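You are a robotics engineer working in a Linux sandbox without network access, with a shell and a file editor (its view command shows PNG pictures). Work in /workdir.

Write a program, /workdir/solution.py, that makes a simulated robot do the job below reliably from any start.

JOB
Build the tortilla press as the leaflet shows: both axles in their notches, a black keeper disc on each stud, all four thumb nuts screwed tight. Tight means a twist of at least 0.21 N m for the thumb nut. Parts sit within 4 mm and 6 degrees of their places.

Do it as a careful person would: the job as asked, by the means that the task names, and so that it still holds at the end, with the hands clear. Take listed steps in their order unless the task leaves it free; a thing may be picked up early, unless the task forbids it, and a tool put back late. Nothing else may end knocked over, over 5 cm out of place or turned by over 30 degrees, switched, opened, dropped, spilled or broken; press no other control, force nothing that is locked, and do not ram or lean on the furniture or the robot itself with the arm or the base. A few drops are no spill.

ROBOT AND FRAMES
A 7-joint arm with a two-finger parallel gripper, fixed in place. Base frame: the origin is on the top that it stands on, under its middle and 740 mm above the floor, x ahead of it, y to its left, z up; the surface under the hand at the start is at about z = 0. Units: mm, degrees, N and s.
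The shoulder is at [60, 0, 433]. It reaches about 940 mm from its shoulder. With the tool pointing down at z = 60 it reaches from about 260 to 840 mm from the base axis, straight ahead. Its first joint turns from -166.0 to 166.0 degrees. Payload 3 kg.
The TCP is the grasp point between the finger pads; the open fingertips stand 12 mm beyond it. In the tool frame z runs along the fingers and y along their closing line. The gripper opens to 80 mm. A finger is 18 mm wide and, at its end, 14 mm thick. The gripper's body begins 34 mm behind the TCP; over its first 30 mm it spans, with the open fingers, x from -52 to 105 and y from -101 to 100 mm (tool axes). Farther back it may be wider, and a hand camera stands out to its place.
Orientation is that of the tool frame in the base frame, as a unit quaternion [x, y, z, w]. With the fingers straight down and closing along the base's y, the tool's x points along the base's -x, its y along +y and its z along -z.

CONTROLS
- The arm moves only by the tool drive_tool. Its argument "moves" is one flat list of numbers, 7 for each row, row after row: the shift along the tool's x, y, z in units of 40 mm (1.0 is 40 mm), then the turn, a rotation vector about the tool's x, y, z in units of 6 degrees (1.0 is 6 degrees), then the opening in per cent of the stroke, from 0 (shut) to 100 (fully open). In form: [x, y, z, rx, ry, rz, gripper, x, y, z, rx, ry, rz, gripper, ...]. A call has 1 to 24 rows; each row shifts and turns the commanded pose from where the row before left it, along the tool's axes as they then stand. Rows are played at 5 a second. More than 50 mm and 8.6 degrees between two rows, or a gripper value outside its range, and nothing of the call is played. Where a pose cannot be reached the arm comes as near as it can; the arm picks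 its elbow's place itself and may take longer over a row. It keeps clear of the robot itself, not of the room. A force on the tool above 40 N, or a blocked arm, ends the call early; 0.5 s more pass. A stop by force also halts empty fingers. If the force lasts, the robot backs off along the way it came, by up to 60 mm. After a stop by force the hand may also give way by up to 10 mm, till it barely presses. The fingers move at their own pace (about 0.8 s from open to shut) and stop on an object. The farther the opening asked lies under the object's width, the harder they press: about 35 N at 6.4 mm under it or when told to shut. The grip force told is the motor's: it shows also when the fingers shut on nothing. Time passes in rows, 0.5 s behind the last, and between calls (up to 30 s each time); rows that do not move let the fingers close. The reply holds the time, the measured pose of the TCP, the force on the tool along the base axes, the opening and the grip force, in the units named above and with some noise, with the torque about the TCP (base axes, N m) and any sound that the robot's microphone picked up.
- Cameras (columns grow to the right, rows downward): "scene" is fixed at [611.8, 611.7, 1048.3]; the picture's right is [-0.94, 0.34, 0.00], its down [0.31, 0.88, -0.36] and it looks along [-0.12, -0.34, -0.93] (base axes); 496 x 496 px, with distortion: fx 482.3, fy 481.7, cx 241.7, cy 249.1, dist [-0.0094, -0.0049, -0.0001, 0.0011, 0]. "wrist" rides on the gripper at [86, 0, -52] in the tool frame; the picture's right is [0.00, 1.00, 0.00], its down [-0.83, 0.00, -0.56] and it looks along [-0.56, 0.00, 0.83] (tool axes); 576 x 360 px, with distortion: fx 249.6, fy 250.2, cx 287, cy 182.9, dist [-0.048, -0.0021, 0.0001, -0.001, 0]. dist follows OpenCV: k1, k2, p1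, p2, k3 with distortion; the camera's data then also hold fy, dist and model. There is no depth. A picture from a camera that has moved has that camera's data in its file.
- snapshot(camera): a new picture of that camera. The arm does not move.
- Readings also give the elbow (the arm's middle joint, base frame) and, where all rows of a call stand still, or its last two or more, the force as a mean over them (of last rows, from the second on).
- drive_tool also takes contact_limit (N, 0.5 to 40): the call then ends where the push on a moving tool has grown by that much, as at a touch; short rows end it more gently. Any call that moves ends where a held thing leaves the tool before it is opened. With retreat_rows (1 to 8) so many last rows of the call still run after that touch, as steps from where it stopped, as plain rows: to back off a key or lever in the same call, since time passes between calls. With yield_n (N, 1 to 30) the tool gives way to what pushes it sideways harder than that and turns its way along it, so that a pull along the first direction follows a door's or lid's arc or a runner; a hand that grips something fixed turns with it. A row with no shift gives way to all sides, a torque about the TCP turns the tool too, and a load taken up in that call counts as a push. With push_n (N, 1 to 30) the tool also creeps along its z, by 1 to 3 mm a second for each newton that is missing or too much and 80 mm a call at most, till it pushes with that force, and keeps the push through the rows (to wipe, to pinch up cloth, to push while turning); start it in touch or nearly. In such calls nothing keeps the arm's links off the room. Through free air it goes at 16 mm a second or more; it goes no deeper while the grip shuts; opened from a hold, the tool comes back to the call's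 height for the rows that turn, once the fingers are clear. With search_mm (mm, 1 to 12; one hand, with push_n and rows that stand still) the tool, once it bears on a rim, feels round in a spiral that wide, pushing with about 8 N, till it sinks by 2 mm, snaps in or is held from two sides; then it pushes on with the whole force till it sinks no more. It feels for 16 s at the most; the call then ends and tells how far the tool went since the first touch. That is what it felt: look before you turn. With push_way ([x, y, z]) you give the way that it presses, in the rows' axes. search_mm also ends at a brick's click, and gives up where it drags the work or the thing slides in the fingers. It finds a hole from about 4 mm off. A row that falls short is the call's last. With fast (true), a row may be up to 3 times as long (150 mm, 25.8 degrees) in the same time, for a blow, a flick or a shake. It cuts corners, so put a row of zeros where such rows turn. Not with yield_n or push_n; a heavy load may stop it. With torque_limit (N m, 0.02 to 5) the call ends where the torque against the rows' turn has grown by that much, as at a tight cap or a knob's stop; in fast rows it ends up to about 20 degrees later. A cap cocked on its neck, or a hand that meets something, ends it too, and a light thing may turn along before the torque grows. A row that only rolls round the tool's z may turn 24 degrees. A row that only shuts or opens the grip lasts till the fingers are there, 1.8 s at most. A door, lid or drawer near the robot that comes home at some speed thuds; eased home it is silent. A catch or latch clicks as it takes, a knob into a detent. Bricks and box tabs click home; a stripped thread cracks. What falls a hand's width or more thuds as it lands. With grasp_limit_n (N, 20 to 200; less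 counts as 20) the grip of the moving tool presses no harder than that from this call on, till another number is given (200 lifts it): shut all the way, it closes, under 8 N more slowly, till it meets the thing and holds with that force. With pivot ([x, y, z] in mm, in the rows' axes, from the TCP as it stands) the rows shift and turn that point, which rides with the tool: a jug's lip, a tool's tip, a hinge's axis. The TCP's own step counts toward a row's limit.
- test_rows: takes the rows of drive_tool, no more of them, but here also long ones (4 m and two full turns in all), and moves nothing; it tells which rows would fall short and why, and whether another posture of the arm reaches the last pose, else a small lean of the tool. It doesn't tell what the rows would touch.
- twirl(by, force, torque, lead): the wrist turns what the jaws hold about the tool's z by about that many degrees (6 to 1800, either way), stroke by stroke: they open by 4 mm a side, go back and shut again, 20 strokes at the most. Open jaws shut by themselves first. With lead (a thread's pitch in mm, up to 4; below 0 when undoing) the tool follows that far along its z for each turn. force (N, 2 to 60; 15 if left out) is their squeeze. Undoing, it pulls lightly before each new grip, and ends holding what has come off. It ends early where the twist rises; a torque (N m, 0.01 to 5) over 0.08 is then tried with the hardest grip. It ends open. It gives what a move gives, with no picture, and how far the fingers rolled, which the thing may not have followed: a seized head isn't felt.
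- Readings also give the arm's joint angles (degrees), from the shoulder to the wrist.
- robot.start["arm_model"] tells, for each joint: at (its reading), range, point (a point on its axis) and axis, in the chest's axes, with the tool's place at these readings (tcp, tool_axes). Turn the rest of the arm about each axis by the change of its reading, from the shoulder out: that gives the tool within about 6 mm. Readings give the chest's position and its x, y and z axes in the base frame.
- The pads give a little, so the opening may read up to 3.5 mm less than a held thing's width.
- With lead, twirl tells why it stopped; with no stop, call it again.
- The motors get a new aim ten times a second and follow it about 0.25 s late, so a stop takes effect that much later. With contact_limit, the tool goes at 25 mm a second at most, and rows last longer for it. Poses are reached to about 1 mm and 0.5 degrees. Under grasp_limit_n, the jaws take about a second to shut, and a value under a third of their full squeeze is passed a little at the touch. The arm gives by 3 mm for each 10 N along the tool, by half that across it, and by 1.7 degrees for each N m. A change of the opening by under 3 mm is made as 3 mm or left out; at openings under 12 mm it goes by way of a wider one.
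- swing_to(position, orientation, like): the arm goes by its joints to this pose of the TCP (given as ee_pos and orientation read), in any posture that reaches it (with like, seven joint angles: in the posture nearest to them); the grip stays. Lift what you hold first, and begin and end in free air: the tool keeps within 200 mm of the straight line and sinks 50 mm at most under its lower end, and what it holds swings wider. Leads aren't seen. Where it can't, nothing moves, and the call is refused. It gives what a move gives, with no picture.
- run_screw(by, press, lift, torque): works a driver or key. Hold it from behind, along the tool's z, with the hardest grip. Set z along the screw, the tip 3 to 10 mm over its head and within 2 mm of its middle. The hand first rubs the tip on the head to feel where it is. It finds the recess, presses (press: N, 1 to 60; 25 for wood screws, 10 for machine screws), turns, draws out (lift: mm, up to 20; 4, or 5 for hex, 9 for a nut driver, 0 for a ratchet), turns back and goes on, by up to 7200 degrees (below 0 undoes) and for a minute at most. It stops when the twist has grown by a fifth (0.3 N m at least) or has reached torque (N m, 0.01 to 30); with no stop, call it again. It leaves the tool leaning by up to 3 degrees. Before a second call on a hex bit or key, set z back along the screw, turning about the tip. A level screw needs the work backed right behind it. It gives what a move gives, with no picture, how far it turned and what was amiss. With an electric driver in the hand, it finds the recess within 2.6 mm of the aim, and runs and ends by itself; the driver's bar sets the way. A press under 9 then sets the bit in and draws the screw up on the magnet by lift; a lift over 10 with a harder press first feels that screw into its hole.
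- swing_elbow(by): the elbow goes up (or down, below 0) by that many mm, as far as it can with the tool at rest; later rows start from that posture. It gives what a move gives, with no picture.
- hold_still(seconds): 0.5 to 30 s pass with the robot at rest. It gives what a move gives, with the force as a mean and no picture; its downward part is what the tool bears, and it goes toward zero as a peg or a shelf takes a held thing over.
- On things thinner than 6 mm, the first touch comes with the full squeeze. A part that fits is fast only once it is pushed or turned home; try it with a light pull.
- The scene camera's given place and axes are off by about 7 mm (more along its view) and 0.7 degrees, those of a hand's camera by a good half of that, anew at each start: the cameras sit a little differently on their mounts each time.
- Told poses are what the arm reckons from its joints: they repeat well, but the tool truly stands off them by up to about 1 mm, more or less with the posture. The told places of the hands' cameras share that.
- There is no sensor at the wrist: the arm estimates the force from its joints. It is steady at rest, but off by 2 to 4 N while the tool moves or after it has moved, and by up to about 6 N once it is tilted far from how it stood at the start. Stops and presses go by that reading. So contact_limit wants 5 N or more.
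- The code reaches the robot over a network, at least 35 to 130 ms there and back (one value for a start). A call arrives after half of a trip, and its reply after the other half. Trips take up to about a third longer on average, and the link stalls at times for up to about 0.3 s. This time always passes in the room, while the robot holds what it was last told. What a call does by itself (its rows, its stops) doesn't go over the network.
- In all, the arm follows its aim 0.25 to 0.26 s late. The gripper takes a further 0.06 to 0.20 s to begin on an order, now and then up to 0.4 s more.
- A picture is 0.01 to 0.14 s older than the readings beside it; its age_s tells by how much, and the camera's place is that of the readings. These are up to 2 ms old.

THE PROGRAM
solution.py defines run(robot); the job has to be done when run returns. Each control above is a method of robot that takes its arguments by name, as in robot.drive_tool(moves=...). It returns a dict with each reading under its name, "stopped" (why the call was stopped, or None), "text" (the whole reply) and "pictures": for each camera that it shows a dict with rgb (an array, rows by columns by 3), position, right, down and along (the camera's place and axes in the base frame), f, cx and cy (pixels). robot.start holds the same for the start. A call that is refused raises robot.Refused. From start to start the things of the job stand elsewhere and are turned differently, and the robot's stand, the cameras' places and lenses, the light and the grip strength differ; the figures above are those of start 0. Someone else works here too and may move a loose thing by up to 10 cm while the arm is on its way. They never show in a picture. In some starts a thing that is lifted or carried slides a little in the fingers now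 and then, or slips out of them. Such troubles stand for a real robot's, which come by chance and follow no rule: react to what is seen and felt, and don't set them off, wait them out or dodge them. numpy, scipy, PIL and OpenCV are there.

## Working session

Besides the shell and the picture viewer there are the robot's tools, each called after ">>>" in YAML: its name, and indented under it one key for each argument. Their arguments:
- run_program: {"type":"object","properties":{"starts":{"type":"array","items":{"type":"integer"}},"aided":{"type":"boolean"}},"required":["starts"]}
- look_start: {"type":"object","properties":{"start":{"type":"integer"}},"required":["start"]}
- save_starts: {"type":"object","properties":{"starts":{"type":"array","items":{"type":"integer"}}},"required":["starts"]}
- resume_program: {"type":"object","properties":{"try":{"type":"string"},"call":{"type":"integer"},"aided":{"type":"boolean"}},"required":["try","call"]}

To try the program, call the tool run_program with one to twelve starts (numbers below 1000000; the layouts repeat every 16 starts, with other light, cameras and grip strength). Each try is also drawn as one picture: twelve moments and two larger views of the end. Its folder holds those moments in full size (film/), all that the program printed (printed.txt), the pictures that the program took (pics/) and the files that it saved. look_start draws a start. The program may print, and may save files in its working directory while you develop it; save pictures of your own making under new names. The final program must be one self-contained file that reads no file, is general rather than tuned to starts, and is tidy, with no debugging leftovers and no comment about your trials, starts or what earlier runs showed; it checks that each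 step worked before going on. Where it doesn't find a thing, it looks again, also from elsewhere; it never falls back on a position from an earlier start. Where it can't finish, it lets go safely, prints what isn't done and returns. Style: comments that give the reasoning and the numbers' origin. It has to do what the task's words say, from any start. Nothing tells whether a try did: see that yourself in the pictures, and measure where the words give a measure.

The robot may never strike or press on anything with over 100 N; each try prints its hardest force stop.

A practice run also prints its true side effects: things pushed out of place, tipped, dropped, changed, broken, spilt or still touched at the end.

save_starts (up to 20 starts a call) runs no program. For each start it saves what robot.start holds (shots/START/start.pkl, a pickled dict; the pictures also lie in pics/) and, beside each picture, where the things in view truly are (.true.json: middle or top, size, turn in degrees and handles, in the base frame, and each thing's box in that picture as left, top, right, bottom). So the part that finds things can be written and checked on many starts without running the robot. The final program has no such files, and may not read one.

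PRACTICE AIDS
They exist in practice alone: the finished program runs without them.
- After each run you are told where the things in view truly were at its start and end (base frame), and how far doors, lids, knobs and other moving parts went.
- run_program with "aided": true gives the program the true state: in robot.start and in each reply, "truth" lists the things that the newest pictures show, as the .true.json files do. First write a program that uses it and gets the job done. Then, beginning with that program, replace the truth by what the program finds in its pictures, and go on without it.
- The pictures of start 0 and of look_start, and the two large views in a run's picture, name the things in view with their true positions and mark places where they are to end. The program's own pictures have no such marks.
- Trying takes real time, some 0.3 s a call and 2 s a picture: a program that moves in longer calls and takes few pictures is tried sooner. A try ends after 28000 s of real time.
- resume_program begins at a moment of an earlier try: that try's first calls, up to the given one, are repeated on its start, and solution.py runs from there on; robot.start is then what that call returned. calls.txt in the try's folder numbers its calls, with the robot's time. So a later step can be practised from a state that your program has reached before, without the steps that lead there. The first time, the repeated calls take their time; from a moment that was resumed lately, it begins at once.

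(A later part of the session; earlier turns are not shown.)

```bash
cd /workdir/dev && cat p4_job.py
```

```text
# -------------------------------------------------------------------------------------- the job

PARTS = {"plate": 1, "yoke": 1, "lever": 1, "post": 2, "disc": 4, "nut": 4}
TRAYS = 2
WIDTH = {"yoke": 36., "plate": 26., "post": 32., "lever": 25., "disc": 40., "nut": 30.}
KEY_POINTS = {"yoke": [(0, -66, 0), (0, 66, 0)], "plate": [(-86, -53, 22), (-86, 53, 22)],
              "post": [(0, 7, 0), (0, 7, 64)], "lever": [(96, -31, 11), (96, 31, 11)],
              "disc": [(0, 0, 0)], "nut": [(0, 0, 0)]}
PITCH = 1.25   # of an M8 thread
SNUG = .25     # N m: over the 0.21 asked for, and within what even a weak grip passes on
CLUTCH = 36.   # N: with this squeeze the pads slip on a nut at about 0.4 N m
AWKWARD = 30.  # the cost of a grasp from which on a detour is worth its while
HOOK_GAP = 38  # the bar takes up 32 mm between fingers slanted by 25 degrees
TIPS = range(-40, 41, 10)   # how far the hand may tip about its closing line
SLIDING = np.array([1, 0, 1, 0, 1, 0])   # the tool's axes along and about which a part can slip on flat pads
PATIENCE = 4000   # s: well over twice what the job takes, so that no hopeless search goes on for ever
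SURE = .55     # a true fit scores 0.7 and more, clutter under 0.45


class Place:
    """Where a part belongs, in the base's frame, and how far above that it first meets anything."""

    def __init__(self, kind, name, x, y, z, entry, yaws=(0,)):
        self.kind, self.name, self.entry = kind, name, entry
        self.seated = 9 if kind == "nut" else 1.5   # a nut slides on only as far as the stud's plain tip
        self.poses = [flat(x, y, z, yaw) for yaw in yaws]
        # For a fit: a round part is bound to its stud, which makes its height tell from one picture.
        self.spread = np.array([.5, .5, 5, 2, 2, 1] if SHAPES[kind].drum else [3.] * 6)
        self.thing, self.rise = None, 0.   # the part that was put there, and how far above its seat
        self.sits = self.done = False

    def holds(self, seen):
        """Whether a part, as seen, is well within the 4 mm and 6 degrees that are allowed."""
        off = untwist(inv(self.thing.pose) @ seen.pose)
        return norm(off[:3]) < 3.2 and norm(off[3:]) < 5


def places():
    """The leaflet's steps 2 to 7. The posts' notches face each other; the lever lies on the bar."""
    studs = [(stud, f"{'tall' if stud in TALL_STUDS else 'short'} stud {i % 2 + 1}", z)
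             for i, (stud, z) in enumerate(zip(SHORT_STUDS + TALL_STUDS, (62, 62, 96, 96)))]
    round_ = range(0, 360, 15)
    return ([Place("yoke", "hinge yoke", -104, 0, BASE_TOP, 47, (0, 180)),
             Place("plate", "top plate", -18, 0, BASE_TOP, 14),
             Place("post", "lever post 1", 104, -37, 32, 85, (180,)),
             Place("post", "lever post 2", 104, 37, 32, 85),
             Place("lever", "press lever", 8, 0, 80, 16)]
            + [Place("disc", f"keeper disc on {name}", *stud, z, STUD_TOP[stud] - z, round_)
               for stud, name, z in studs]
            + [Place("nut", f"thumb nut on {name}", *stud, z + 9, STUD_TOP[stud] - z - 9, round_)
               for stud, name, z in studs])


class Grasp:
    """A way to hold a part. `pose` is the tool's in the part's frame once the pads lie flat on it.

    For reach or room the tool may come slanted across the closing line, or swivelled round its
    own z: the pads then square the part up.
    """

    def __init__(self, pose, width, cost, slant=0, swivel=0):
        self.pose, self.width, self.slant = pose, width, abs(slant)
        self.coming = pose @ twist([0, 0, 0, slant, 0, swivel])
        askew = np.radians(np.hypot(slant, swivel))
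        self.span = (width + 19 * np.sin(askew)) / np.cos(askew)   # between pads some 19 mm across
        self.cost = cost + abs(slant) / 2 + abs(swivel) / 2


def pinch(x, y, z, yaw, tip):
    """The tool at a point of a part, tipped about its closing line, which keeps the pads flat."""
    return flat(x, y, z, yaw) @ DOWN @ twist([0, 0, 0, 0, tip, 0])


def grasps(kind):
    """From above, for a part that stands upright."""
    # A spot is x, y, the TCP's height, the fingertips' least height, the tool's yaw, width, cost.
    slants = swivels = (0,)
    if kind == "yoke":      # on a block, across it or along it; the bridge between them is too low
        spots = [(0, y, 18, 1.2, yaw, 36, abs(y) / 20) for y in (-66, -44, 44, 66, -74, 74) for yaw in (90, -90)]
        spots += [(0, y, 18, 10, yaw, 52.6, 6) for y in (-57.5, 57.5) for yaw in (0, 180)]
        slants = range(-20, 21, 10)
    elif kind == "plate":   # on the bar, near the centre of mass
        spots = [(8, y, 34.5, 21.5, yaw, 26, abs(y) / 2.5) for y in (-24, -12, 0, 12, 24) for yaw in (90, -90)]
        slants = range(-25, 26, 5)
    elif kind == "post":    # high up, so that the stud comes through below the hand's body
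        spots = [(0, 2, 57, 0, yaw, 32, 0) for yaw in (90, -90)] + [(0, 0, 57, 0, yaw, 46, 3) for yaw in (0, 180)]
        slants, swivels = range(-20, 21, 5), range(-30, 31, 10)
    elif kind == "lever":   # with one end under the camera, which tells where it is in the fingers
        spots = [(x, 0, 14, 1.2, yaw, 25, cost) for x, yaw, cost in ((30, 180, 0), (-30, 0, 5), (-50, 0, 8))]
    else:                   # as deep as may be, or shallow enough to stay over a tray's rim
        depths = {"disc": ((1.2, 0), (3.5, 8), (5.7, 20)), "nut": ((2.5, 0), (6, 3), (10, 15))}[kind]
        spots = [(0, 0, 0, tips, yaw, WIDTH[kind], cost) for yaw in range(0, 360, 15) for tips, cost in depths]
    for (x, y, z, tips, yaw, width, cost), tip, slant, swivel in itertools.product(spots, TIPS, slants, swivels):
        if width < 40 or np.hypot(slant, swivel) < 6:   # held the long way, a part would stay wedged askew
            lowest = (FINGERTIP * np.cos(np.radians(tip)) + 9 * np.sin(np.radians(abs(tip)))
                      + (width / 2 + 14) * np.sin(np.radians(abs(slant))))
            yield Grasp(pinch(x, y, max(z, tips + lowest), yaw, tip), width,
                        cost + abs(tip) / (2 if SHAPES[kind].drum else 4), slant, swivel)


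def rescues(kind):
    """From any side, and shallow ones too, for a part that has toppled or lies in a tight place."""
    # A spot is x, y, z, the tool's yaw, width, cost.
    if kind == "post":
        heights = (7, 19, 32, 45, 57)
        spots = [(0, y, z, 90, 32, abs(y) / 4) for y in (0, -16, 16) for z in heights]
        spots += [(x, 0, z, 0, 46, 1 + abs(x) / 3) for x in (0, -11, 11) for z in heights]
    elif kind == "yoke":
        spots = [(x, y, z, 0, 52.6, abs(x) / 3) for x in (0, -12, 12) for y in (-57.5, 57.5) for z in (18, 24)]
        spots += [(0, y, z, 90, 36, abs(z - 13) / 3) for y in (-76, -58, -40, 40, 58, 76) for z in (13, 5, 21)]
    elif kind == "lever":
        spots = [(x, 0, z, 0, 25, abs(x) / 10 + abs(z - 11) / 3) for x in range(-95, 80, 24) for z in (11, 3, 19)]
    elif kind == "plate":
        spots = [(8, y, 37, 90, 26, abs(y) / 2.5) for y in (-36, -18, 0, 18, 36)]
    else:
        height = SHAPES[kind].drum[1]
        spots = [(0, 0, z, yaw, WIDTH[kind], abs(z - height / 2) / 2)
                 for z in (height / 2, height + 4) for yaw in range(0, 180, 15)]
    part = Thing(kind, flat(z=500))   # high over the table, so that only the part itself is in the way
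    for (x, y, z, yaw, width, cost), side, tip in itertools.product(spots, (0, 180), range(-175, 180, 10)):
        for slant in (0, -20, 20) if width < 40 and kind != "nut" else (0,):
            grasp = Grasp(pinch(x, y, z, yaw + side, tip), width, 10 + cost, slant)
            if body_at(round(grasp.span + 8)).clearance(part.pose @ grasp.coming, [part]) > 1.5:
                yield grasp
    if kind == "post":   # lying alongside something, it can still be taken by its ends
        for x, z, side, tip in itertools.product((0, -7, 7), (0, -7, 7), (0, 180), range(-175, 180, 10)):
            grasp = Grasp(twist([0, 0, 32, 90, 0, 0]) @ pinch(x, 0, z, side, tip), 64, 25 + np.hypot(x, z) / 3)
            if body_at(72).clearance(part.pose @ grasp.coming, [part]) > 1.5:
                yield grasp


def hooks():
    """The fingers astride the plate's bar, slanted, and so deep that the lower one just meets the plate."""
    fingers = box_edges(hand_boxes(HOOK_GAP)[[0, 2]])
    for y, yaw, tip, slant in itertools.product((-24, -12, 0, 12, 24), (90, -90), TIPS, range(-30, 31, 5)):
        tool = pinch(8, y, 33, yaw, tip) @ twist([0, 0, 0, slant, 0, 0])
        back = (apply(tool, fingers)[:, 2].min() - 19.5) / tool[2, 2]
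        yield Grasp(tool @ flat(z=-back), HOOK_GAP - 10, abs(y) / 2.5 + abs(tip) / 4 + abs(slant) / 2)


@functools.lru_cache(None)
def ways_to_hold(kind, all_round):
    """The best first."""
    return sorted([*grasps(kind), *(rescues(kind) if all_round else ())], key=lambda grasp: grasp.cost)


class Plan:
    def __init__(self, cost, thing, grasp, opening, target=None):
        self.cost, self.thing, self.grasp, self.opening, self.target = cost, thing, grasp, opening, target

    def tool(self):
        return self.thing.pose @ self.grasp.coming


def crowding(clearance):
    """The cost of coming near things: none from 14 mm on."""
    return max(0., 14 - clearance) ** 2 / 10


def leaning(tool):
    """The cost of a hand that leans far: the arm tells forces badly then."""
    return max(0., tilt_of(tool) - 45) / 2


def awry(pose):
    """The cost of setting a part down on an edge; far more on another face, which only leads to another try."""
    angle = np.degrees(np.arccos(np.clip(pose[2, 2], -1, 1)))
    return angle / 4 if angle < 60 else angle


def uprights(thing):
    """A toppled part may be set on an edge, if it settles on its foot from there."""
    safe = {"post": (15,), "yoke": (20, 35), "disc": (20, 40), "nut": (20, 35)}   # well short of tipping over
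    leans = safe.get(thing.kind, ()) if thing.witnesses else ()
    return FACES[:1] + [twist([0, 0, 0, 0, side * lean, 0]) for lean in leans for side in (-1, 1)]


def flanks(thing):
    """Its other faces."""
    return RESTS[thing.kind][1:] if thing.witnesses and not thing.shape.drum else []


class Job:
    def __init__(self, robot):
        self.robot, self.arm = robot, Arm(robot)
        self.stand = Thing("stand", np.eye(4))
        self.base = self.leaflet = None
        self.trays, self.loose = [], []
        self.failed = []   # poses of the tool at which a grasp went wrong
        self.palette = {kind: [] for kind in PARTS}   # the parts' colours in today's light
        self.places = places()
        self.cleared = False   # whether the small parts are out of the press's way
        self.random = np.random.default_rng(0)

    # ---- what is known

    def built(self):
        return [place.thing for place in self.places if place.thing]

    def things(self, but=None):
        known = [self.stand, self.base, self.leaflet] + self.trays + self.loose + self.built()
        return [thing for thing in known if thing and thing is not but]

    def missing(self, kind):
        return PARTS[kind] - sum(thing.kind == kind for thing in self.loose + self.built() + [self.arm.held] if thing)

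    def move_base(self, pose):
        for thing in self.built():
            thing.pose = pose @ inv(self.base.pose) @ thing.pose
        self.base.pose = pose

    def bench(self):
        """The corners of the stretch of table that is known to be there: what the trays and the base stand on."""
        corners = np.vstack([thing.corners().reshape(-1, 3) for thing in self.trays + [self.base]])
        return cv2.convexHull(corners[:, :2].astype(np.float32))[:, 0]

    def floor(self, points, things=()):
        """The height of the table or the tray, or of these things, under each point."""
        heights = np.zeros(len(points))
        for tray in self.trays:
            heights[(abs(apply(inv(tray.pose), points)[:, :2]) < [150, 160]).all(1)] = TRAY_FLOOR
        for thing in things:
            local = apply(inv(thing.pose), points)[:, :2]
            for low, high in thing.shape.boxes:
                if (high - low)[:2].min() > 20:   # nothing comes to rest on a stud or an axle
                    under = ((local > low[:2]) & (local < high[:2])).all(1)
                    heights[under] = np.maximum(heights[under], thing.position[2] + high[2])
        return heights

    def refit(self, thing, views):
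        """Fit a loose part as lying flat, or as tipped (on a tray's rim) where that is clearly better."""
        others, reaches = self.things(thing), (9, 6, 4, 3, 2, 1.5)
        if thing.witnesses:   # one picture does not tell all of a free pose, but the score is the new pictures' alone
            fit(thing, thing.witnesses + views, FREE, others, reaches[1:])
            return fit(thing, views, np.full(6, .2), others, (2, 1.5))
        z = self.floor(thing.position[None], [self.base] + self.built())[0]
        level = Thing(thing.kind, flat(*thing.position[:2], z, yaw_of(thing.pose)))
        fit(level, views, LYING, others, reaches)
        fit(thing, views, ASKEW, others, reaches)
        foot = apply(thing.pose, box_edges(thing.shape.boxes))
        propped = tilt_of(thing.pose) > 5 and min(other.distance(foot).min() for other in others) < 2
        sunk = (self.floor(foot) - foot[:, 2]).max() > 3
        if sunk or thing.score < level.score + (.03 if propped else .25):
            thing.pose, thing.score = level.pose, level.score

    def plausible(self, thing, views):
        """A candidate has to be within reach, seen sharply enough, and must not stand in something known."""
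        extent = apply(thing.pose, thing.shape.face * 1.2)
        if thing.kind == "lever" and not np.any([view.sees(extent) for view in views], 0).all():
            return False   # it takes both ends to tell which has the axle
        inside = apply(thing.pose, inside_of(thing.shape, 200))
        grain = min(view.grain(thing.position) for view in views)
        return (150 < polar(thing.position)[0] < 1000 and grain < (2.6 if thing.shape.drum else 6)
                and (inside[:, 2] > self.floor(inside, [self.base]) - 5).all()   # it may well stand round a stud
                and all(other.distance(inside).min() > -1 - Body.MARGIN.get(other.kind, 0)
                        for other in self.things(self.base) if other.kind != "tray"))

    def discover(self, views, low, high):
        """Search a patch of the table for the parts that are not accounted for."""
        survey = Survey(views, low, high, self.things())
        for kind in PARTS:
            for thing in survey.find(kind, self.missing(kind) + 4) if self.missing(kind) > 0 else ():
                near = survey.best_views(thing)
                if thing.score > SURE - .2 and near and self.floor(thing.position[None], [self.base])[0] <= TRAY_FLOOR:
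                    self.refit(thing, near)
                    if self.missing(kind) > 0 and thing.score > SURE and self.plausible(thing, near):
                        self.palette[kind] += [view.colours(thing, self.things()) for view in near]
                        self.loose.append(thing)
                        survey.others.append(thing)
                        survey.layers.clear()

    def hunt(self, views, centre, expected=()):
        """The same round a place where a part fell: it may lean on something, or have toppled."""
        for kind in PARTS:
            if self.missing(kind) > 0 and self.palette[kind]:
                floor = functools.partial(self.floor, things=[self.base] + self.built() + self.loose)
                hunt = Hunt(kind, self.palette[kind], views, centre, self.things(), floor)
                seats = [self.base.pose @ place.poses[0] for place in self.places
                         if place.kind == kind and not place.thing]
                found = hunt.find(self.random, seats[:1] + [thing.pose for thing in expected if thing.kind == kind])
                found = [thing for thing in found if thing.score > SURE and self.plausible(thing, views)]
                print('  hunt', kind, centre.round().tolist(), [(apply(t.pose, middle_of(t.shape)).round().tolist(), t.pose[2, :3].round(2).tolist(), round(t.score, 2), round(t.shown), round(float(t.like), 2)) for t in found[:3]])  #D
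                if found:
                    self.adopt(found[0], views)

    def adopt(self, thing, views):
        """Take note of a part that was found after a fall. It may even have dropped right into a place."""
        for place in self.places:
            for pose in place.poses if place.kind == thing.kind and not place.thing else ():
                off = untwist(inv(self.base.pose @ pose) @ thing.pose)
                if norm(off[:2]) < 3 and off[2] < place.seated + 2 and norm(off[3:]) < 9:
                    place.thing, place.rise = Thing(thing.kind, self.base.pose @ pose), max(0., off[2])
                    return
        self.loose.append(thing)
        level = copy.copy(thing)
        self.refit(level, views)
        if thing.pose[2, 2] > np.cos(np.radians(6)) and abs(level.position - thing.position).max() < 2.5:
            thing.pose = level.pose
        else:
            thing.witnesses = views

    def observe(self, view, centre):
        """Bring the loose parts round a place up to date: someone may have moved them."""
        for thing in list(self.loose):
            top = apply(thing.pose, thing.shape.point[thing.shape.search])
            others = self.things(thing)
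            if view.sees(top, others).mean() > .6 and view.grain(top).min() < 1.3:
                self.refit(thing, [view])
                if thing.score < (.35 if thing.witnesses else SURE):   # a toppled part shows few edges
                    self.loose.remove(thing)
        self.discover([view], centre[:2] - 200, centre[:2] + 200)

    # ---- looking round

    def view_from(self, target, z, roll, tip=0):
        """A wrist picture of the target, from the TCP height z, with the tool at this roll."""
        tool = tool_at(*polar(target), z, roll) @ twist([0, 0, 0, 0, tip, 0])
        ray = tool[:3, :3] @ CAMERA[:3, :3] @ [0, -.15, 1]  # a little above the picture's middle: no fingers
        eye = apply(tool, CAMERA[:3, 3])
        tool[:2, 3] += (target - eye - ray * (target[2] - eye[2]) / ray[2])[:2]
        tool, body = self.arm.within_reach(tool), self.arm.body()
        while tool[2, 3] < SAFE_Z and not (body.clearance(tool, self.things()) > 20
                                           and self.arm.reaches(tool, self.things())):
            tool = self.arm.within_reach(raised(tool, 25))
        self.arm.travel(tool, self.things())
        return self.arm.look()

    def views_round(self, spot):
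        """Three pictures of a place from well apart, never quite the same. Near the robot they look inward."""
        rolls = (100, 185, -100) if polar(spot)[0] < 330 else (0, 110, -100 if polar(spot)[0] > 650 else 185)
        return [self.view_from(spot * [1, 1, 0], 210, roll + self.random.uniform(-4, 10), self.random.uniform(-10, 10))
                for roll in rolls]

    def search(self, around):
        """Look for the parts that are not accounted for, outward from some places.

        The hand keeps to the known stretch of table: a wall may stand anywhere beyond it.
        """
        bench = self.bench()
        ticks = range(-800, 801, 160)
        spots = [apply(self.base.pose, np.array([x, y, 0.])) for x in ticks for y in ticks]
        spots = [spot for spot in spots if cv2.pointPolygonTest(bench, spot[:2].tolist(), True) > -130
                 and 180 < polar(spot)[0] < 950
                 and all(thing.distance(spot[None] + [0, 0, 70])[0] > 0 for thing in (self.stand, self.leaflet))]
        spots.sort(key=lambda spot: norm(spot - around, axis=1).min())
        # From a second side, what was hidden or glaring shows. Near the robot the camera has to look inward.
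        views = []
        for spot, side in [(spot, side) for group in (around, spots) for side in (0, 1) for spot in group]:
            if not any(self.missing(kind) for kind in PARTS):
                return
            views.append(self.view_from(spot, 200, 100 if side else 180 if polar(spot)[0] < 330 else 0))
            self.observe(views[-1], spot)
            if side and self.arm.drops:   # what fell may have rolled away, or knocked something over
                showing = [view for view in views if view.sees(spot[None])[0]]
                self.hunt(sorted(showing, key=lambda view: view.grain(spot))[:3], spot)
            print('  searched', spot.round().tolist(), side, {k: self.missing(k) for k in PARTS if self.missing(k)})  #D

    def scene_view(self):
        return View(self.robot.snapshot(camera="scene")["pictures"]["scene"])

    def find_base(self):
        """The scene camera says where to look; the wrist camera has to confirm it."""
        scene = self.scene_view()
        middle = scene.eye - scene.pose[:3, 2] * scene.eye[2] / scene.pose[2, 2]
        survey = Survey([scene], middle[:2] - 600, middle[:2] + 600, [self.stand])
        spots = [thing.position for thing in survey.find("base", 6, 0., (8, 5, 3, 2, 1.5))[:2]]
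        spots += [middle] + [middle + 250 * heading(a) for a in range(0, 360, 90)]
        for spot in spots:
            view = self.view_from(spot, SAFE_Z, 0)
            found = Survey([view], spot[:2] - 300, spot[:2] + 300, [self.stand]).find("base", 3, 0., (6, 4, 3, 2, 1.5))
            if found and found[0].score > SURE:
                self.base = found[0]
                return view
        raise Trouble("the press base was not found")

    def find_leaflet(self, views):
        """Any long edge is a candidate, so many are tried, and the best has to fit very well."""
        centre = self.base.position
        for angle in range(0, 450, 90):
            around = Survey(views, centre[:2] - 600, centre[:2] + 600, self.things())
            found = around.find("leaflet", 40, 0., (8, 5, 3, 2, 1.5))
            if found and found[0].score > .8:
                self.leaflet = found[0]
                return
            views = views[:4] + [self.view_from(centre + 250 * heading(angle), SAFE_Z, roll) for roll in (0, 150)]
        raise Trouble("the leaflet was not found, so the arm can't be kept clear of it")

    def calibrate(self, views):
        """Fit the base and the camera's mount together. The table is at z = 0 to about 1 mm.

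        One picture can mistake the base's ends for each other, so both ways round are tried.
        """
        spread, reaches = np.array([20, 20, .2, .02, .02, 20]), (6, 5, 4, 3, 2, 1.5, 1.5)
        rivals = [Thing("base", flat(*self.base.position[:2], 0, yaw_of(self.base.pose) + yaw)) for yaw in (180, 0)]
        mounts = [fit(rival, views, spread, (), reaches, mount=self.arm.mount) for rival in rivals]
        self.base, self.arm.mount = max(zip(rivals, mounts), key=lambda pair: pair[0].score)
        print('  calibrated', [round(rival.score, 2) for rival in rivals])  #D
        for view in views:
            view.pose = view.told @ twist(self.arm.mount)

    def find_trays(self, views):
        """From afar a tray's low rim is faint, so each candidate is looked at from near. Returns those pictures."""
        centre, near = self.base.position, []
        around = Survey(views, centre[:2] - 600, centre[:2] + 600, self.things())
        for tray in around.find("tray", 5, 0., (6, 4, 3, 2, 1.5)):
            apart = (norm(tray.position - centre) > 200
                     and all(norm(tray.position - other.position) > 280 for other in self.trays))
            if len(self.trays) < TRAYS and apart and tray.score > SURE - .15:
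                near += [self.view_from(tray.position, 300, roll) for roll in (90, 0)]
                tray.pose = flat(*tray.position[:2], 0, yaw_of(tray.pose))
                fit(tray, near[-2:], LYING, self.things(), (8, 5, 3, 2, 1.5))
                print('  tray', tray.position.round().tolist(), round(tray.score, 2))  #D
                self.trays += [tray] * (tray.score > SURE)
        return near

    def survey(self):
        """Find everything on the table, starting afresh."""
        arm = self.arm
        self.base = self.leaflet = None
        arm.fingers(80)
        arm.line(arm.within_reach(raised(arm.pose, max(0, SAFE_Z - arm.pose[2, 3]))))
        view = self.find_base()
        centre = self.base.position.copy()
        views = [view] + [self.view_from(centre, SAFE_Z, roll) for roll in (90, 180, -90)]
        self.calibrate(views)
        self.find_leaflet(views)
        # Nearer and tipped views tell the mount's shift from its turn.
        views += [self.view_from(centre + [0, 0, BASE_TOP], 190, roll, tip)
                  for roll, tip in ((-90, 0), (0, 20), (90, -15), (180, 10))]
        self.calibrate(views)
        views += self.find_trays(views)
        if len(self.trays) < TRAYS:
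            views += self.find_trays([self.scene_view()])
        for tray in self.trays:   # in few pictures, the rim's shaded inside can pass for its outside
            fit(tray, views, LYING, self.things(tray), (8, 5, 3, 2, 1.5))
            print('  tray', tray.position.round().tolist(), round(tray.score, 2))  #D
        self.discover(views, self.bench().min(0) - 150, self.bench().max(0) + 150)
        self.search(np.array([thing.position * [1, 1, 0] for thing in self.trays + [self.base]]))
```

```bash
cd /workdir/dev && cat p5_pick.py | head -330
```

```text
    # ---- choosing a grasp

    def goal_cost(self, goal, width, entry):
        """What speaks against letting go of a part with the tool at this pose; infinite if it can't be."""
        things = self.things()
        if not all(self.arm.reaches(T, things) for T in (goal, raised(goal, entry + 25))):
            return np.inf
        body = body_at(round(width + 6))
        tips = apply(goal, body.points[body.points[:, 2] > 0])
        clearance = body.clearance(goal, things) if (tips[:, 2] > self.floor(tips) - 2).all() else -1
        return np.inf if clearance < 0 else crowding(clearance) / 2 + abs(roll_of(goal) - 45) / 100 + leaning(goal)

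    def room_for(self, thing, grasp, opening):
        """The clearance with which the open fingers come down for this grasp."""
        tool, others, body = thing.pose @ grasp.coming, self.things(thing), body_at(opening)
        tips = apply(tool, body.points[body.points[:, 2] > 0])
        sunk = (self.floor(tips) - tips[:, 2]).max() + .2
        if sunk > 0:
            return -sunk
        clearance = body.clearance(tool, others)
        if clearance < -2:
            return clearance
        shut = body_at(round(grasp.span)).clearance(tool, self.trays)   # a thin rim fits between finger and part
        return min(clearance, shut, *(body.clearance(tool @ flat(z=-back), others) for back in (12, 30)))

    def pick_cost(self, thing, grasp):
        """The cost of this grasp as the part lies, and the opening to come with (or None)."""
        tool, others, best = thing.pose @ grasp.coming, self.things(thing), (np.inf, None)
        for play, cost in ((10, 0), (6, 4)) if tool[2, 2] < STEEP else ():
            clearance = self.room_for(thing, grasp, round(grasp.span + play))
            if clearance >= .5 and cost + crowding(clearance) < best[0]:
                best = cost + crowding(clearance), round(grasp.span + play)
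            if not -2 < clearance < 8:   # a narrower opening would make no difference
                break
        if best[1] is None or not all(self.arm.reaches(T, others) for T in (tool, raised(tool, 25))):
            return np.inf, None
        before = self.arm.within_reach(tool @ flat(z=-75))
        if not self.arm.reaches(before) or body_at(best[1]).clearance(before, others) < .5:
            return np.inf, None
        failures = sum(norm(untwist(inv(failed) @ tool)) < 12 for failed in self.failed)
        return best[0] + leaning(tool) + 15 * failures, best[1]

    def plan(self, thing, targets, entry=0, limit=np.inf, all_round=False):
        """The best way to take the thing to one of the target poses; None if all cost more than the limit."""
        best, goals, ups = None, {}, np.array([target[2, :3] for target in targets]).reshape(-1, 3)
        for grasp in ways_to_hold(thing.kind, all_round or bool(thing.witnesses)):
            if grasp.cost >= limit:
                break
            steep = ups @ grasp.pose[:3, 2] < STEEP
            cost, opening = self.pick_cost(thing, grasp) if steep.any() else (np.inf, None)
            for target in itertools.compress(targets, steep):
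                least = cost + grasp.cost + awry(target)
                if least < limit:
                    key = ((target @ grasp.pose).round(1) + 0.).tobytes()
                    if key not in goals:
                        goals[key] = self.goal_cost(target @ grasp.pose, grasp.width, entry)
                    if least + goals[key] < limit:
                        limit = least + goals[key]
                        best = Plan(limit, thing, grasp, opening, target)
        return best

    def plan_for(self, things, place):
        """The best way to bring any of the things to the place, or None."""
        best, targets = None, [self.base.pose @ pose for pose in place.poses]
        for thing in things:
            best = self.plan(thing, targets, place.entry, best.cost if best else np.inf) or best
        return best

    def without(self, *things):
        """A copy for planning ahead, from which these loose parts are gone."""
        later = copy.copy(self)
        later.loose = [other for other in self.loose if other not in things]
        return later

    def plan_aside(self, thing, limit=np.inf, moves=3):
        """The best way to put the thing down upright on a free spot, or None.

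        The hand turns a part by 90 degrees at most. One that it can't right in one move is first
        laid on a side from which it can, and before that, if need be, brought out into the open.
        """
        spots = self.free_spots(thing, uprights(thing))
        best = self.plan(thing, spots, limit=limit) or self.plan(thing, spots, limit=limit, all_round=True)
        for left in range(1, moves) if limit == np.inf else ():
            sides = [] if best else self.free_spots(thing, flanks(thing))
            for group in np.array_split(self.random.permutation(sides), 12) if sides else ():
                first = self.plan(thing, group)
                if first:
                    halfway = Thing(thing.kind, first.target)
                    halfway.witnesses = thing.witnesses
                    rest = self.without(thing).plan_aside(halfway, moves=left)
                    if rest and (not best or first.cost + rest.cost < best.cost):
                        best, first.cost = first, first.cost + rest.cost
                    if rest and left > 1:   # to compare such long plans would take too long
                        break
        return best

    def free_spots(self, thing, turns=FACES[:1]):
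        """Poses at which a part may be set aside: the roomiest on the stretch of table that is known."""
        bench, others, cell = self.bench(), self.things(thing), 8.
        x, y = np.meshgrid(*map(np.arange, bench.min(0), bench.max(0), (cell, cell)))
        spots = np.c_[x.ravel(), y.ravel(), np.zeros(x.size)]
        spots[:, 2] = self.floor(spots)
        gaps = np.array([other.distance(spots + [0, 0, 4]) for other in others]
                        + [[cv2.pointPolygonTest(bench, spot, True) for spot in spots[:, :2].tolist()]])
        # Low things need only leave room for the fingers, high ones for the hand's body as well.
        # A toppled part may call for a hand that leans far over.
        needs = np.array([100 if other.witnesses else 50 * (other.corners()[..., 2].max() > 40)
                          for other in others] + [0])
        gap, room = (a.min(0).reshape(x.shape).astype(np.float32) for a in (gaps, gaps - needs[:, None]))
        remote = np.maximum(abs(norm(spots[:, :2] - SHOULDER[:2], axis=1) - 500) - 170, 0)   # near a limit of reach
        poses = []
        for turn, yaw in itertools.product(turns, range(0, 360, 45)):
            turn = flat(yaw=yaw) @ turn @ pose_of(-middle_of(thing.shape))
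            corners, foot = Thing(thing.kind, turn).corners().reshape(-1, 3), np.zeros((35, 35), np.uint8)
            cv2.fillConvexPoly(foot, cv2.convexHull((corners[:, :2] / cell + 17).round().astype(np.int32)), 1)
            least_gap, least_room = (cv2.erode(a, foot, borderType=cv2.BORDER_CONSTANT, borderValue=0).ravel()
                                     for a in (gap, room))
            worth = np.where(least_gap > 8, np.minimum(least_room, 45) - remote / 2, -np.inf)
            for _ in range(3):
                if worth.max() > -np.inf:
                    spot = spots[worth.argmax()]
                    poses.append(flat(*spot) @ raised(turn, -corners[:, 2].min()))
                    worth[norm(spots - spot, axis=1) < 80] = -np.inf
        return poses

    # ---- taking a part

    def come_down(self, plan):
        """Look at the part from near by and bring the fingers down to it. Returns whether they got there."""
        arm, thing, grasp = self.arm, plan.thing, plan.grasp
        print('  plan %s cost %.1f open %d' % (thing.kind, plan.cost, plan.opening), untwist(grasp.pose @ inv(DOWN)).round().tolist(), untwist(inv(grasp.pose) @ grasp.coming)[3:].round().tolist(), 'tilt %.0f' % tilt_of(plan.tool()))  #D
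        self.failed.append(plan.tool())   # until it has worked, so that a next try takes another grasp
        arm.opening = plan.opening
        arm.travel(arm.within_reach(plan.tool() @ flat(z=-75)), self.things())
        views = [arm.look()]
        moved = (Fell if thing.witnesses else Moved)(f"the {thing.kind} is not where it was", thing.position)
        self.observe(views[0], thing.position)
        if thing not in self.loose or norm(thing.position - moved.where) > 8:
            raise moved
        if self.room_for(thing, grasp, plan.opening) < -1:   # the hand's model is that much on the safe side
            raise Trouble(f"from near by, the {thing.kind} calls for another grasp")
        depth = min(55, thing.corners()[..., 2].max() - plan.tool()[2, 3] + FINGERTIP + 8)
        arm.line(plan.tool() @ flat(z=-depth), 8, 1, contact_limit=12)
        views.append(arm.look())
        self.refit(thing, views)
        last = Thing(thing.kind, thing.pose)   # the earlier picture alone would vouch for a part that has gone since
        fit(last, views[1:], np.ones(6), self.things(thing), (2, 1.5))
        print('  take', thing.position.round(1).tolist(), round(yaw_of(thing.pose), 1), 'score %.2f last %.2f' % (thing.score, last.score), 'tilt %.1f' % tilt_of(thing.pose))  #D
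        if last.score < .35:
            self.loose.remove(thing)
            arm.line(arm.pose @ flat(z=-30))
            raise moved
        arm.settle(plan.tool() @ flat(z=-depth), within=.7)
        arm.line(plan.tool(), 3, 1, contact_limit=8)
        return untwist(inv(plan.tool()) @ arm.pose)[2] > -2.5

    def take(self, plan):
        arm, thing, grasp = self.arm, plan.thing, plan.grasp
        there = self.come_down(plan)
        if there:
            arm.fingers(0)
        print('  gap', arm.gap, arm.reply['gripper_force'], untwist(inv(plan.tool()) @ arm.pose).round(1).tolist())  #D
        # The pads give by up to 3.5 mm. A round part can't wedge, so a wider gap means that more is caught.
        if not there or not grasp.width - 4.5 < arm.gap < grasp.span + (.4 if thing.shape.drum else 2):
            arm.fingers(plan.opening)
            arm.line(plan.tool() @ flat(z=-55), 8)
            if arm.drops:   # it may lie otherwise than it seemed
                self.loose.remove(thing)
            raise Fell(f"the fingers did not get round the {thing.kind}", thing.position)
        self.failed.pop()
        self.loose.remove(thing)
        arm.held, arm.squared = thing, inv(grasp.pose)
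        arm.grip = inv(twist(untwist(inv(plan.tool()) @ arm.pose) * SLIDING)) @ arm.squared
        # Straight up, till it is off the stud or out from between what it lay against.
        body, things = arm.body(), self.things()
        lift = next((h for h in range(25, 100, 5) if body.clearance(raised(arm.pose, h), things) > 2), 100)
        above = raised(arm.pose, lift)
        arm.line(arm.within_reach(above) if lift > 25 else above, 6, 1, contact_limit=25)

    def draw_near(self, plate):
        """Far out, the hand comes at the bar too slanted to pinch it; but it can hook it and draw the plate nearer."""
        arm, others, inward = self.arm, self.things(plate), -heading(polar(plate.position)[1])
        way = inward + plate.pose[:3, 0] * np.sign(plate.pose[:3, 0] @ inward) * [1, 1, 0]
        way, points, free = way / norm(way), apply(plate.pose, box_edges(plate.shape.boxes) + [0, 0, 1]), 0
        while free < 70 and all(other.distance(points + (free + 2) * way).min() > 2 for other in others):
            free += 2
        if free < 15 or polar(plate.position)[0] < 700:
            return False
        plans = [Plan(hook.cost + self.pick_cost(plate, hook)[0], plate, hook, HOOK_GAP) for hook in hooks()]
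        plan = min(plans, key=lambda plan: plan.cost)
        if plan.cost == np.inf:
            return False
        if self.come_down(plan):
            start = arm.pose
            arm.line(flat(*(free + 2) * way) @ start, 4, 1, contact_limit=15)
            plate.pose = flat(*((arm.pose - start)[:3, 3] @ way - 3) * way) @ plate.pose
            self.failed.pop()
        arm.line(flat(*-2 * way) @ arm.pose @ flat(z=-30), 8)
        return True

    def slide_out(self, thing):
        """Press the shut fingers on a disc or nut that is hemmed in, and draw it to where they get round it."""
        arm, others, later = self.arm, self.things(thing), self.without(thing)
        spots, props = self.free_spots(thing), [self.base] + self.built()
        points = apply(thing.pose, inside_of(thing.shape, 200))
        top = flat(z=thing.shape.drum[1] + FINGERTIP)
        presses = [Grasp(top @ flat(yaw=yaw) @ DOWN, 0, 0) for yaw in range(0, 360, 15)]
        for limit, length, angle in itertools.product((12, AWKWARD), range(10, 80, 10), range(0, 360, 15)):
            way = [flat(*d * heading(angle)) for d in np.linspace(0, length, length // 5 + 1)]
            moved = Thing(thing.kind, way[-1] @ thing.pose)
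            foot = moved.position + [8 * heading(a) for a in range(0, 360, 90)]
            if ((abs(self.floor(foot, props) - moved.position[2]) > 2.5).any()
                    or any(other.distance(apply(step, points)).min() < 0 for step in way[1:] for other in others)
                    or not later.plan(moved, spots, limit=limit)):
                continue
            rooms = [min(later.room_for(Thing(thing.kind, step @ thing.pose), press, 0) for step in way)
                     if arm.reaches(thing.pose @ press.pose, others) else -1 for press in presses]
            if max(rooms) > 1:
                print('  slide', thing.kind, length, angle, '%.1f' % max(rooms))  #D
                if self.come_down(Plan(0, thing, presses[np.argmax(rooms)], 0)):
                    arm.play([arm.pose] * 3, push_n=10)
                    arm.line(way[-1] @ arm.pose, 2, push_n=10)
                arm.line(arm.pose @ flat(z=-30), 8)
                self.look_over(thing, Thing(thing.kind, way[-1] @ thing.pose))
                return True
        return False

    def measure_grip(self, view):
        """Fit the held part. Flat pads leave it free only to slide on them and to turn about their axis."""
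        arm, thing = self.arm, self.arm.held
        square, wedged = np.array([5, .5, 5, 1, 8, 1]), np.array([5, 2, 5, 5, 5, 5])
        near, wide = (4, 3, 2, 1.5, 1.5), (16, 12, 8, 6, 4, 3, 2, 1.5, 1.5)
        expected = twist(untwist(arm.grip @ inv(arm.squared)) * SLIDING) @ arm.squared
        tries = [(expected, square, near), (arm.grip, square, near), (expected, square, wide)]
        tries += [(twist([x, 0, z, 0, turn, 0]) @ expected, square, wide)
                  for turn in (0, 8, -8, 16, -16, 25, -25, 35, -35) for x, z in ((0, 2), (0, 5), (6, 0), (-6, 0))]
        tries += [(twist([0, 0, 0, a, 0, b]) @ expected, wedged, wide) for a in (0, 6, -6) for b in (0, 6, -6)]
        best = -np.inf
        for k, (grip, spread, reaches) in enumerate(tries):
            rival = Thing(thing.kind, arm.pose @ grip)
            fit(rival, [view], spread, (), reaches, frame=inv(grip))
            # A part turned far round can show much the same outline, so such a fit has to be far better.
            turned = norm(untwist(inv(arm.pose @ arm.grip) @ rival.pose)[3:])
            merit = rival.score - .012 * max(0, turned - 3) - .1 * (spread is wedged)
            if merit > best + .03:
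                best, thing.pose, thing.score = merit, rival.pose, rival.score
            if k > 1 and best > .62:
                break
        print('  grip', untwist(inv(arm.pose) @ thing.pose @ inv(arm.grip)).round(1).tolist(), '%.2f' % thing.score, k, arm.gap)  #D
        if best < .42:
            return False
        arm.grip = inv(arm.pose) @ thing.pose
        if thing.kind == "lever":   # its far end is hidden; the pads tell its heading better than its near end does
            arm.grip = twist(untwist(arm.grip @ inv(arm.squared)) * SLIDING) @ arm.squared
        return True

    # ---- setting it down

    def lower(self, goal, entry):
        """Go straight down till the part bears, slowly where it may meet something. Returns its height."""
        arm = self.arm
        height = arm.pose[2, 3] - goal[2, 3]
        start = raised(arm.pose, -height)
        heights = [height]
        while heights[-1] > -3:
            heights.append(heights[-1] - (3 if 9 < heights[-1] < entry - 5 else .8))
        arm.play([raised(start, h) for h in heights[1:]], contact_limit=6)
        print('  lowered', untwist(inv(goal) @ arm.pose).round(1).tolist(), 'h %.1f' % (arm.pose[2, 3] - goal[2, 3]), arm.reply['force'])  #D
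        return arm.pose[2, 3] - goal[2, 3]

    def let_go(self):
        arm, thing = self.arm, self.arm.held
        thing.pose, arm.held = arm.pose @ arm.grip, None
        arm.fingers(min(80, arm.gap + 8))
        arm.line(arm.pose @ flat(z=-25), 8)
        return thing

    def set_aside(self, target=None):
        """Put the held part down at the target, else where there is most room; it is a loose part again."""
        arm = self.arm
        self.measure_grip(arm.look())

        def cost(spot):
            return self.goal_cost(spot @ inv(arm.grip), arm.gap + 2, 0) + awry(spot)

        if target is None or cost(target) == np.inf:
            target = min(self.free_spots(arm.held, uprights(arm.held) + flanks(arm.held)), key=cost, default=None)
        if target is None:
            raise Trouble(f"there is no room to put the {arm.held.kind} down")
        arm.travel(raised(target @ inv(arm.grip), 40), self.things())
        self.measure_grip(arm.look())   # it may have turned in the fingers as the hand turned
        goal = target @ inv(arm.grip)
        goal = goal if norm(untwist(inv(goal) @ arm.pose)[3:]) < 10 else raised(arm.pose, -40)
        if not arm.line(raised(goal, 8), 4, contact_limit=8):
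            self.lower(goal, 0)
        thing = self.let_go()
        self.loose.append(thing)
        if thing.witnesses:
            self.look_over(thing, thing)

    def look_over(self, thing, expected):
        """See how a loose part has settled."""
        self.arm.opening = 60   # the fingers hide less when they are apart
        views = self.views_round(expected.position)
        self.loose.remove(thing)
        self.hunt(views, expected.position, [expected])

    def shift(self, plan):
        self.take(plan)
        self.set_aside(plan.target)

    def press(self, but=None):
        """The base with what is built on it, as one thing."""
        press = Thing("base", self.base.pose)
        press.shape = base_shape()
        for thing in self.built():
            if thing is not but:
                press.shape.join(thing.shape, inv(self.base.pose) @ thing.pose)
        return press

    def measure_base(self, view, but=None):
        """The arm is up to 1 mm off its told pose and the base may slide, so it is fitted anew from here."""
        hiding = [thing for thing in (self.arm.held, but) if thing]
        near, wide = self.press(but), self.press(but)
        fit(near, [view], np.array([2, 2, .7, .05, .05, 1]), hiding, (5, 3, 2, 1.5, 1.5))
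        fit(wide, [view], np.array([10, 10, .7, .05, .05, 5]), hiding, (16, 12, 8, 5, 3, 2, 1.5, 1.5))
        if near.shown < 100:   # the plate in the fingers can hide all but a stud, too little to go by
            return True
        seen = wide if wide.score > near.score + .05 else near
```

```bash
cd /workdir/dev && cat p5_pick.py | tail -n +331
```

```text
        print('  base', untwist(inv(self.base.pose) @ seen.pose).round(1).tolist(), '%.2f %.2f' % (near.score, wide.score))  #D
        if seen.score > .4:
            self.move_base(seen.pose)
        return seen.score > .4

    def refind_base(self):
        """Look for the base from above, where a near look has not shown it."""
        centre = self.base.position
        for roll in (0, 100):
            view = self.view_from(centre, 280, roll)
            survey = Survey([view], centre[:2] - 160, centre[:2] + 160)
            rivals = [self.press() for _ in range(9)]
            for rival, (pose, yaw) in zip(rivals[1:], itertools.product(survey.guesses("base", 0., 4), (0, 180))):
                rival.pose = pose @ flat(yaw=yaw)
            for rival in rivals:
                fit(rival, [view], LYING, [thing for thing in [self.arm.held] if thing], (8, 5, 3, 2, 1.5))
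            seen = max(rivals, key=lambda rival: rival.score)
            print('  refound', untwist(inv(self.base.pose) @ seen.pose).round(1).tolist(), '%.2f' % seen.score)  #D
            if seen.score > .5:
                return self.move_base(seen.pose)
        raise Trouble("the press base is not to be seen")

    def aim(self, pose):
        return self.base.pose @ pose @ inv(self.arm.grip)

    def line_up(self, place):
        """Carry the held part to just over its place and line it up there. Returns its pose to be."""
        arm, thing = self.arm, self.arm.held
        self.measure_grip(arm.look())
        costs = [self.goal_cost(self.aim(pose), arm.gap + 2, place.entry) for pose in place.poses]
        if min(costs) == np.inf:
            raise Trouble(f"the {thing.kind} is held so that it can't be put in place")
        pose = place.poses[np.argmin(costs)]
        for attempt in range(2):
            arm.travel(raised(self.aim(pose), place.entry + 20), self.things())
            arm.play([arm.pose])
            view = arm.look()
            if not self.measure_grip(view):
                raise Trouble(f"it can't be seen how the {thing.kind} lies in the fingers")
            if self.measure_base(view) or attempt:
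                break
            self.refind_base()
        points = np.array(KEY_POINTS[thing.kind], float)
        for _ in range(4):   # until a last look shows that the part has not slid on the way
            over, before = raised(self.aim(pose), place.entry + 3), apply(arm.grip, points)
            touched = arm.line(over, 4, 1, contact_limit=8) or arm.settle(over, before)
            if touched:
                arm.line(raised(arm.pose, 8), 4)
            self.measure_grip(arm.look())
            if not touched and abs(apply(arm.grip, points) - before).max() < .7:
                break
        return pose

    def rock(self, place, pose, direction, width):
        """Rock a part that sticks under a light push, about the place where its side force would vanish."""
        arm = self.arm
        axis = self.base.pose @ pose @ pose_of(np.mean(KEY_POINTS[place.kind], 0))
        here = flat(*np.array(arm.reply["force"]) * [.2, .2, 0]) @ arm.pose   # the arm gives 0.15 mm/N sideways
        yaw = 2 if place.kind == "post" else .7
        way = [axis @ flat(*width * np.sin(6 * np.pi * t) * heading(direction + 90 * t), yaw * np.sin(2 * np.pi * t))
               @ inv(axis) @ here for t in np.arange(1, 25) / 24]
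        arm.play(way, push_n=4, push_way=(-arm.pose[2, :3]).tolist())

    def insert(self, place):
        """Set the held part into its place and let go. Returns how far above its seat it stands."""
        arm = self.arm
        for _ in range(3):
            pose = self.line_up(place)
            _mark(self)  #D
            goal = self.aim(pose)
            height = self.lower(goal, place.entry)
            if height > place.entry - 1.5:   # on the stud's tip or a notch's edge
                arm.play([arm.pose], push_n=4, search_mm=3, push_way=(-arm.pose[2, :3]).tolist())
                print('  felt', str(arm.reply['stopped'])[:60], untwist(inv(goal) @ arm.pose).round(1).tolist())  #D
            for k, width in enumerate((1.5, 2, 2.5, None) if arm.held.shape.drum else (2.5, 2.5, 2.5, None)):
                height = arm.pose[2, 3] - goal[2, 3]
                if height < place.seated:
                    place.thing = self.let_go()
                    place.thing.pose = self.base.pose @ (place.poses[0] if place.thing.shape.drum else pose)
                    return height
                if width is None or height > place.entry - 1.5:
                    break
                self.rock(place, pose, 70 * k - 45, width)
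                print('  rocked', untwist(inv(goal) @ arm.pose).round(1).tolist(), arm.reply['force'])  #D
            arm.line(raised(arm.pose, place.entry + 15 - height), 4)
        raise Trouble(f"the {place.kind} would not go into its place")

    def inspect(self, place):
        """Look at a built part. Returns it as seen, or None.

        One picture tells a height badly, so a part that seems out of place is looked at from more sides.
        """
        arm, views = self.arm, []
        arm.line(arm.within_reach(raised(arm.pose, 45)), 20, 1)
        for roll in (None, 0, 120):
            views.append(arm.look() if roll is None else self.view_from(place.thing.position, 220, roll))
            self.measure_base(views[-1], place.thing)
            best = None
            for pictures in [views] + [views[-1:]] * (len(views) > 1):   # the last alone, if the others show nothing
                rivals = [Thing(place.kind, raised(place.thing.pose, dz))
                          for dz in {0., place.rise, place.entry / 3, place.entry * 2 / 3}]
                for seen in () if best else rivals:
                    fit(seen, pictures, place.spread, self.things(place.thing), (6, 4, 3, 2, 1.5, 1.5))
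                    near = norm((seen.position - place.thing.position)[:2]) < 6
                    if near and seen.score > (best.score if best else .45):
                        best, seen.witnesses = seen, pictures
            print('  placed', best and untwist(inv(place.thing.pose) @ best.pose).round(1).tolist(), best and '%.2f' % best.score)  #D
            if best and place.holds(best):
                break
        return best

    # ---- the nuts

    def over_nut(self, place, rise):
        """Bring the open fingers round a nut that stands this far above its seat."""
        arm = self.arm
        arm.opening = WIDTH["nut"] + 10
        roll = min((0, 40, -40, 80), key=lambda roll: round(self.goal_cost(
            tool_at(*polar(place.thing.position), place.thing.position[2] + 16, roll), 40, 20) / 20, 0))

        def tool():   # the fingertips stay 4 mm above the disc
            return tool_at(*polar(place.thing.position), place.thing.position[2] + rise + 4 + FINGERTIP, roll)

        for attempt in range(2):
            arm.travel(raised(tool(), 45), self.things())
            arm.play([arm.pose])
            if self.measure_base(arm.look(), place.thing if rise else None) or attempt:
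                break
            self.refind_base()
        arm.line(raised(tool(), 16), 8, 1)
        arm.settle(raised(tool(), 16))
        if arm.line(tool(), 2, 1, contact_limit=8):
            arm.line(raised(tool(), 30), 8)
            raise Trouble("the fingers did not get round the nut")
        arm.settle(tool())

    def run_down(self, place, rise):
        """Twirl a nut down its thread till the twist rises. Returns whether it did."""
        arm = self.arm
        self.over_nut(place, rise)
        wrist = arm.reply["joint angles"][6]
        for _ in range(4):   # a call makes about three turns, and the nut needs six or seven
            stopped = arm.note(self.robot.twirl(by=1800, lead=PITCH, torque=SNUG))
            arm.opening = arm.gap
            height = arm.pose[2, 3] - FINGERTIP - 4 - place.thing.position[2]
            print('  twirled h %.1f' % height, stopped, arm.reply.get('fingers rolled'), arm.reply.get('strokes'))  #D
            if stopped:
                break
            arm.line(raised(arm.pose, max(0, 1.5 - height)), 4)   # the hand sinks faster than the nut does
        arm.line(raised(arm.pose, 30), 8)
        back = wrist - arm.reply["joint angles"][6]   # twirling may leave the last joint next to its stop
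        arm.play([arm.pose @ flat(yaw=turn) for turn in np.linspace(0, back, int(abs(back) / 20) + 2)[1:]])
        return bool(stopped) and "twist" in stopped

    def tighten(self, place):
        """The arm tells torques only to 0.2 N m, so the pads serve as a slipping clutch instead."""
        arm = self.arm
        self.over_nut(place, 0)
        arm.fingers(0, grasp_limit_n=CLUTCH)
        if abs(arm.gap - WIDTH["nut"]) < 4:
            start = arm.pose
            stopped = arm.play([start @ flat(yaw=3 * k) for k in range(1, 16)], torque_limit=.6)
            print('  tighten', arm.gap, arm.reply['gripper_force'], arm.reply['ft_torque'][2], 'turned %.0f' % untwist(inv(start) @ arm.pose)[5], stopped)  #D
            place.done = True
        arm.fingers(WIDTH["nut"] + 10, grasp_limit_n=200)
        arm.line(raised(arm.pose, 30), 8)

    # ---- the order of things

    def make_room(self, thing):
        """Set aside a loose part that keeps the fingers off this one. Returns whether there was one."""
        corners = thing.corners().reshape(-1, 3)
        near = sorted(self.without(thing).loose, key=lambda other: other.distance(corners).min())
        near = [other for other in near[:4] if other.distance(corners).min() < 100]
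        for group in [[other] for other in near] + [near] * (len(near) > 1):
            plan = self.without(*group).plan_aside(thing) and next(filter(None, map(self.plan_aside, group)), None)
            if plan:
                self.shift(plan)
                return True
        return False

    def fetch(self, place):
        """Take a part for this place into the fingers, by way of a better spot if it lies badly."""
        for _ in range(6):
            things = [thing for thing in self.loose if thing.kind == place.kind]
            if not things:
                raise Moved(f"there is no {place.kind} in sight", self.base.position)
            thing = max(things, key=lambda thing: len(thing.witnesses))   # one that has tipped over is seen to first
            plan = None if thing.witnesses else self.plan_for(things, place)
            slanted = not plan or plan.grasp.slant > 12
            if place.kind == "plate" and slanted and not thing.witnesses and self.draw_near(thing):
                continue
            cost = plan.cost if plan else np.inf
            detour = cost > AWKWARD and self.plan_aside(thing, cost - 15)
            if detour:
                self.shift(detour)
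                continue
            plan = plan or self.plan_for(things, place)
            if plan:
                return self.take(plan)
            if not (self.make_room(thing) or thing.shape.drum and not thing.witnesses and self.slide_out(thing)):
                self.loose.remove(thing)   # it may have been seen wrongly
                lost = Fell if self.arm.drops else Moved
                raise lost(f"there is no room for the fingers at the {place.kind}", thing.position)
        raise Trouble(f"the {place.kind} could not be brought within good reach")

    def clear_round_press(self):
        """Discs and nuts that the built press would hem in are moved to a free spot beforehand."""
        later = self.without(*(thing for thing in self.loose if not thing.shape.drum))
        later.places = places()
        for place in later.places[:5]:
            place.thing = Thing(place.kind, self.base.pose @ place.poses[0])
        for thing in later.loose:
            spots = self.free_spots(thing)
            plan = later.plan(thing, spots)
            cost = plan.cost if plan else np.inf
            plan = cost > AWKWARD and thing in self.loose and self.plan(thing, spots, limit=cost - 12)
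            if plan:
                print('  early', thing.kind, thing.position.round().tolist(), '%.0f' % cost)  #D
                self.shift(plan)
        self.cleared = True

    def put(self, place):
        self.fetch(place)
        place.rise = self.insert(place)

    def check(self, place):
        """See that a part sits in its place, with a nut run down first; if not, it is a loose part again."""
        snug = place.kind != "nut" or self.run_down(place, place.rise)
        seen = self.inspect(place)
        if seen and place.holds(seen) and snug:
            place.done = place.kind != "nut"
            place.sits = True
        elif seen and place.kind == "nut":
            place.rise = max(0., seen.position[2] - place.thing.position[2])
            raise Trouble("the nut is not down on its disc yet")
        else:
            where, place.thing = place.thing.position, None
            self.loose += [seen] if seen else []
            self.arm.drops += 1
            raise Fell(f"the {place.kind} does not sit in its place", where)

    def persist(self, action, finished, tries=10):
        """Repeat an action till it has worked, looking for parts that were moved or dropped in between."""
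        lost = None
        for _ in range(tries):
            _mark(self)  #D
            if finished() or self.arm.reply["t"] > PATIENCE and not self.arm.held:
                return
            try:
                if self.arm.held:
                    self.set_aside()
                    self.refind_base()   # the failed try may have pushed it
                if lost and any(self.missing(kind) for kind in PARTS):
                    self.arm.fingers(60)
                    if isinstance(lost, Fell):
                        self.hunt(self.views_round(lost.where), lost.where)
                    self.search(lost.where[None] * [1, 1, 0])
                lost = None
                action()
            except (Trouble, self.robot.Refused) as trouble:
                print("   ", trouble)
                lost = trouble if isinstance(trouble, Moved) else lost

    def review(self):
        """A last look at the whole press from two sides; a part that is seen out of place is not done."""
        views = []
        for roll in (0, 120):
            views.append(self.view_from(self.base.position + [0, 0, 60], 230, roll))
            self.measure_base(views[-1])
        for place in self.places:
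            seen = Thing(place.kind, place.thing.pose)
            fit(seen, views, place.spread, self.things(place.thing), (6, 4, 3, 2, 1.5, 1.5))
            print('  review', place.kind, untwist(inv(place.thing.pose) @ seen.pose).round(1).tolist(), '%.2f' % seen.score)  #D
            place.done &= seen.score < SURE or place.holds(seen)

    def build(self):
        self.persist(self.survey, lambda: self.trays, 2)
        if not self.leaflet:
            raise Trouble("the bench could not be surveyed")
        self.persist(self.clear_round_press, lambda: self.cleared, 4)
        for place in self.places:
            print(place.name)
            self.persist(lambda: self.check(place) if place.thing else self.put(place), lambda: place.sits, 16)
            if not place.sits:
                raise Trouble(f"the {place.name} could not be put in place")
        for place in self.places:
            self.persist(lambda: self.tighten(place), lambda: place.done, 4)
        self.review()

    def withdraw(self):
        """Put down whatever is held, if need be just where it is, and take the hand clear."""
        arm = self.arm
        self.persist(lambda: None, lambda: not arm.held, 3)
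        if arm.held:
            arm.line(raised(arm.pose, -arm.pose[2, 3]), 4, contact_limit=6)
            self.let_go()
        arm.line(arm.within_reach(raised(arm.pose, 40)), 8, contact_limit=15)
        arm.travel(arm.within_reach(raised(arm.pose, max(0, 280 - arm.pose[2, 3]))), self.things())
```

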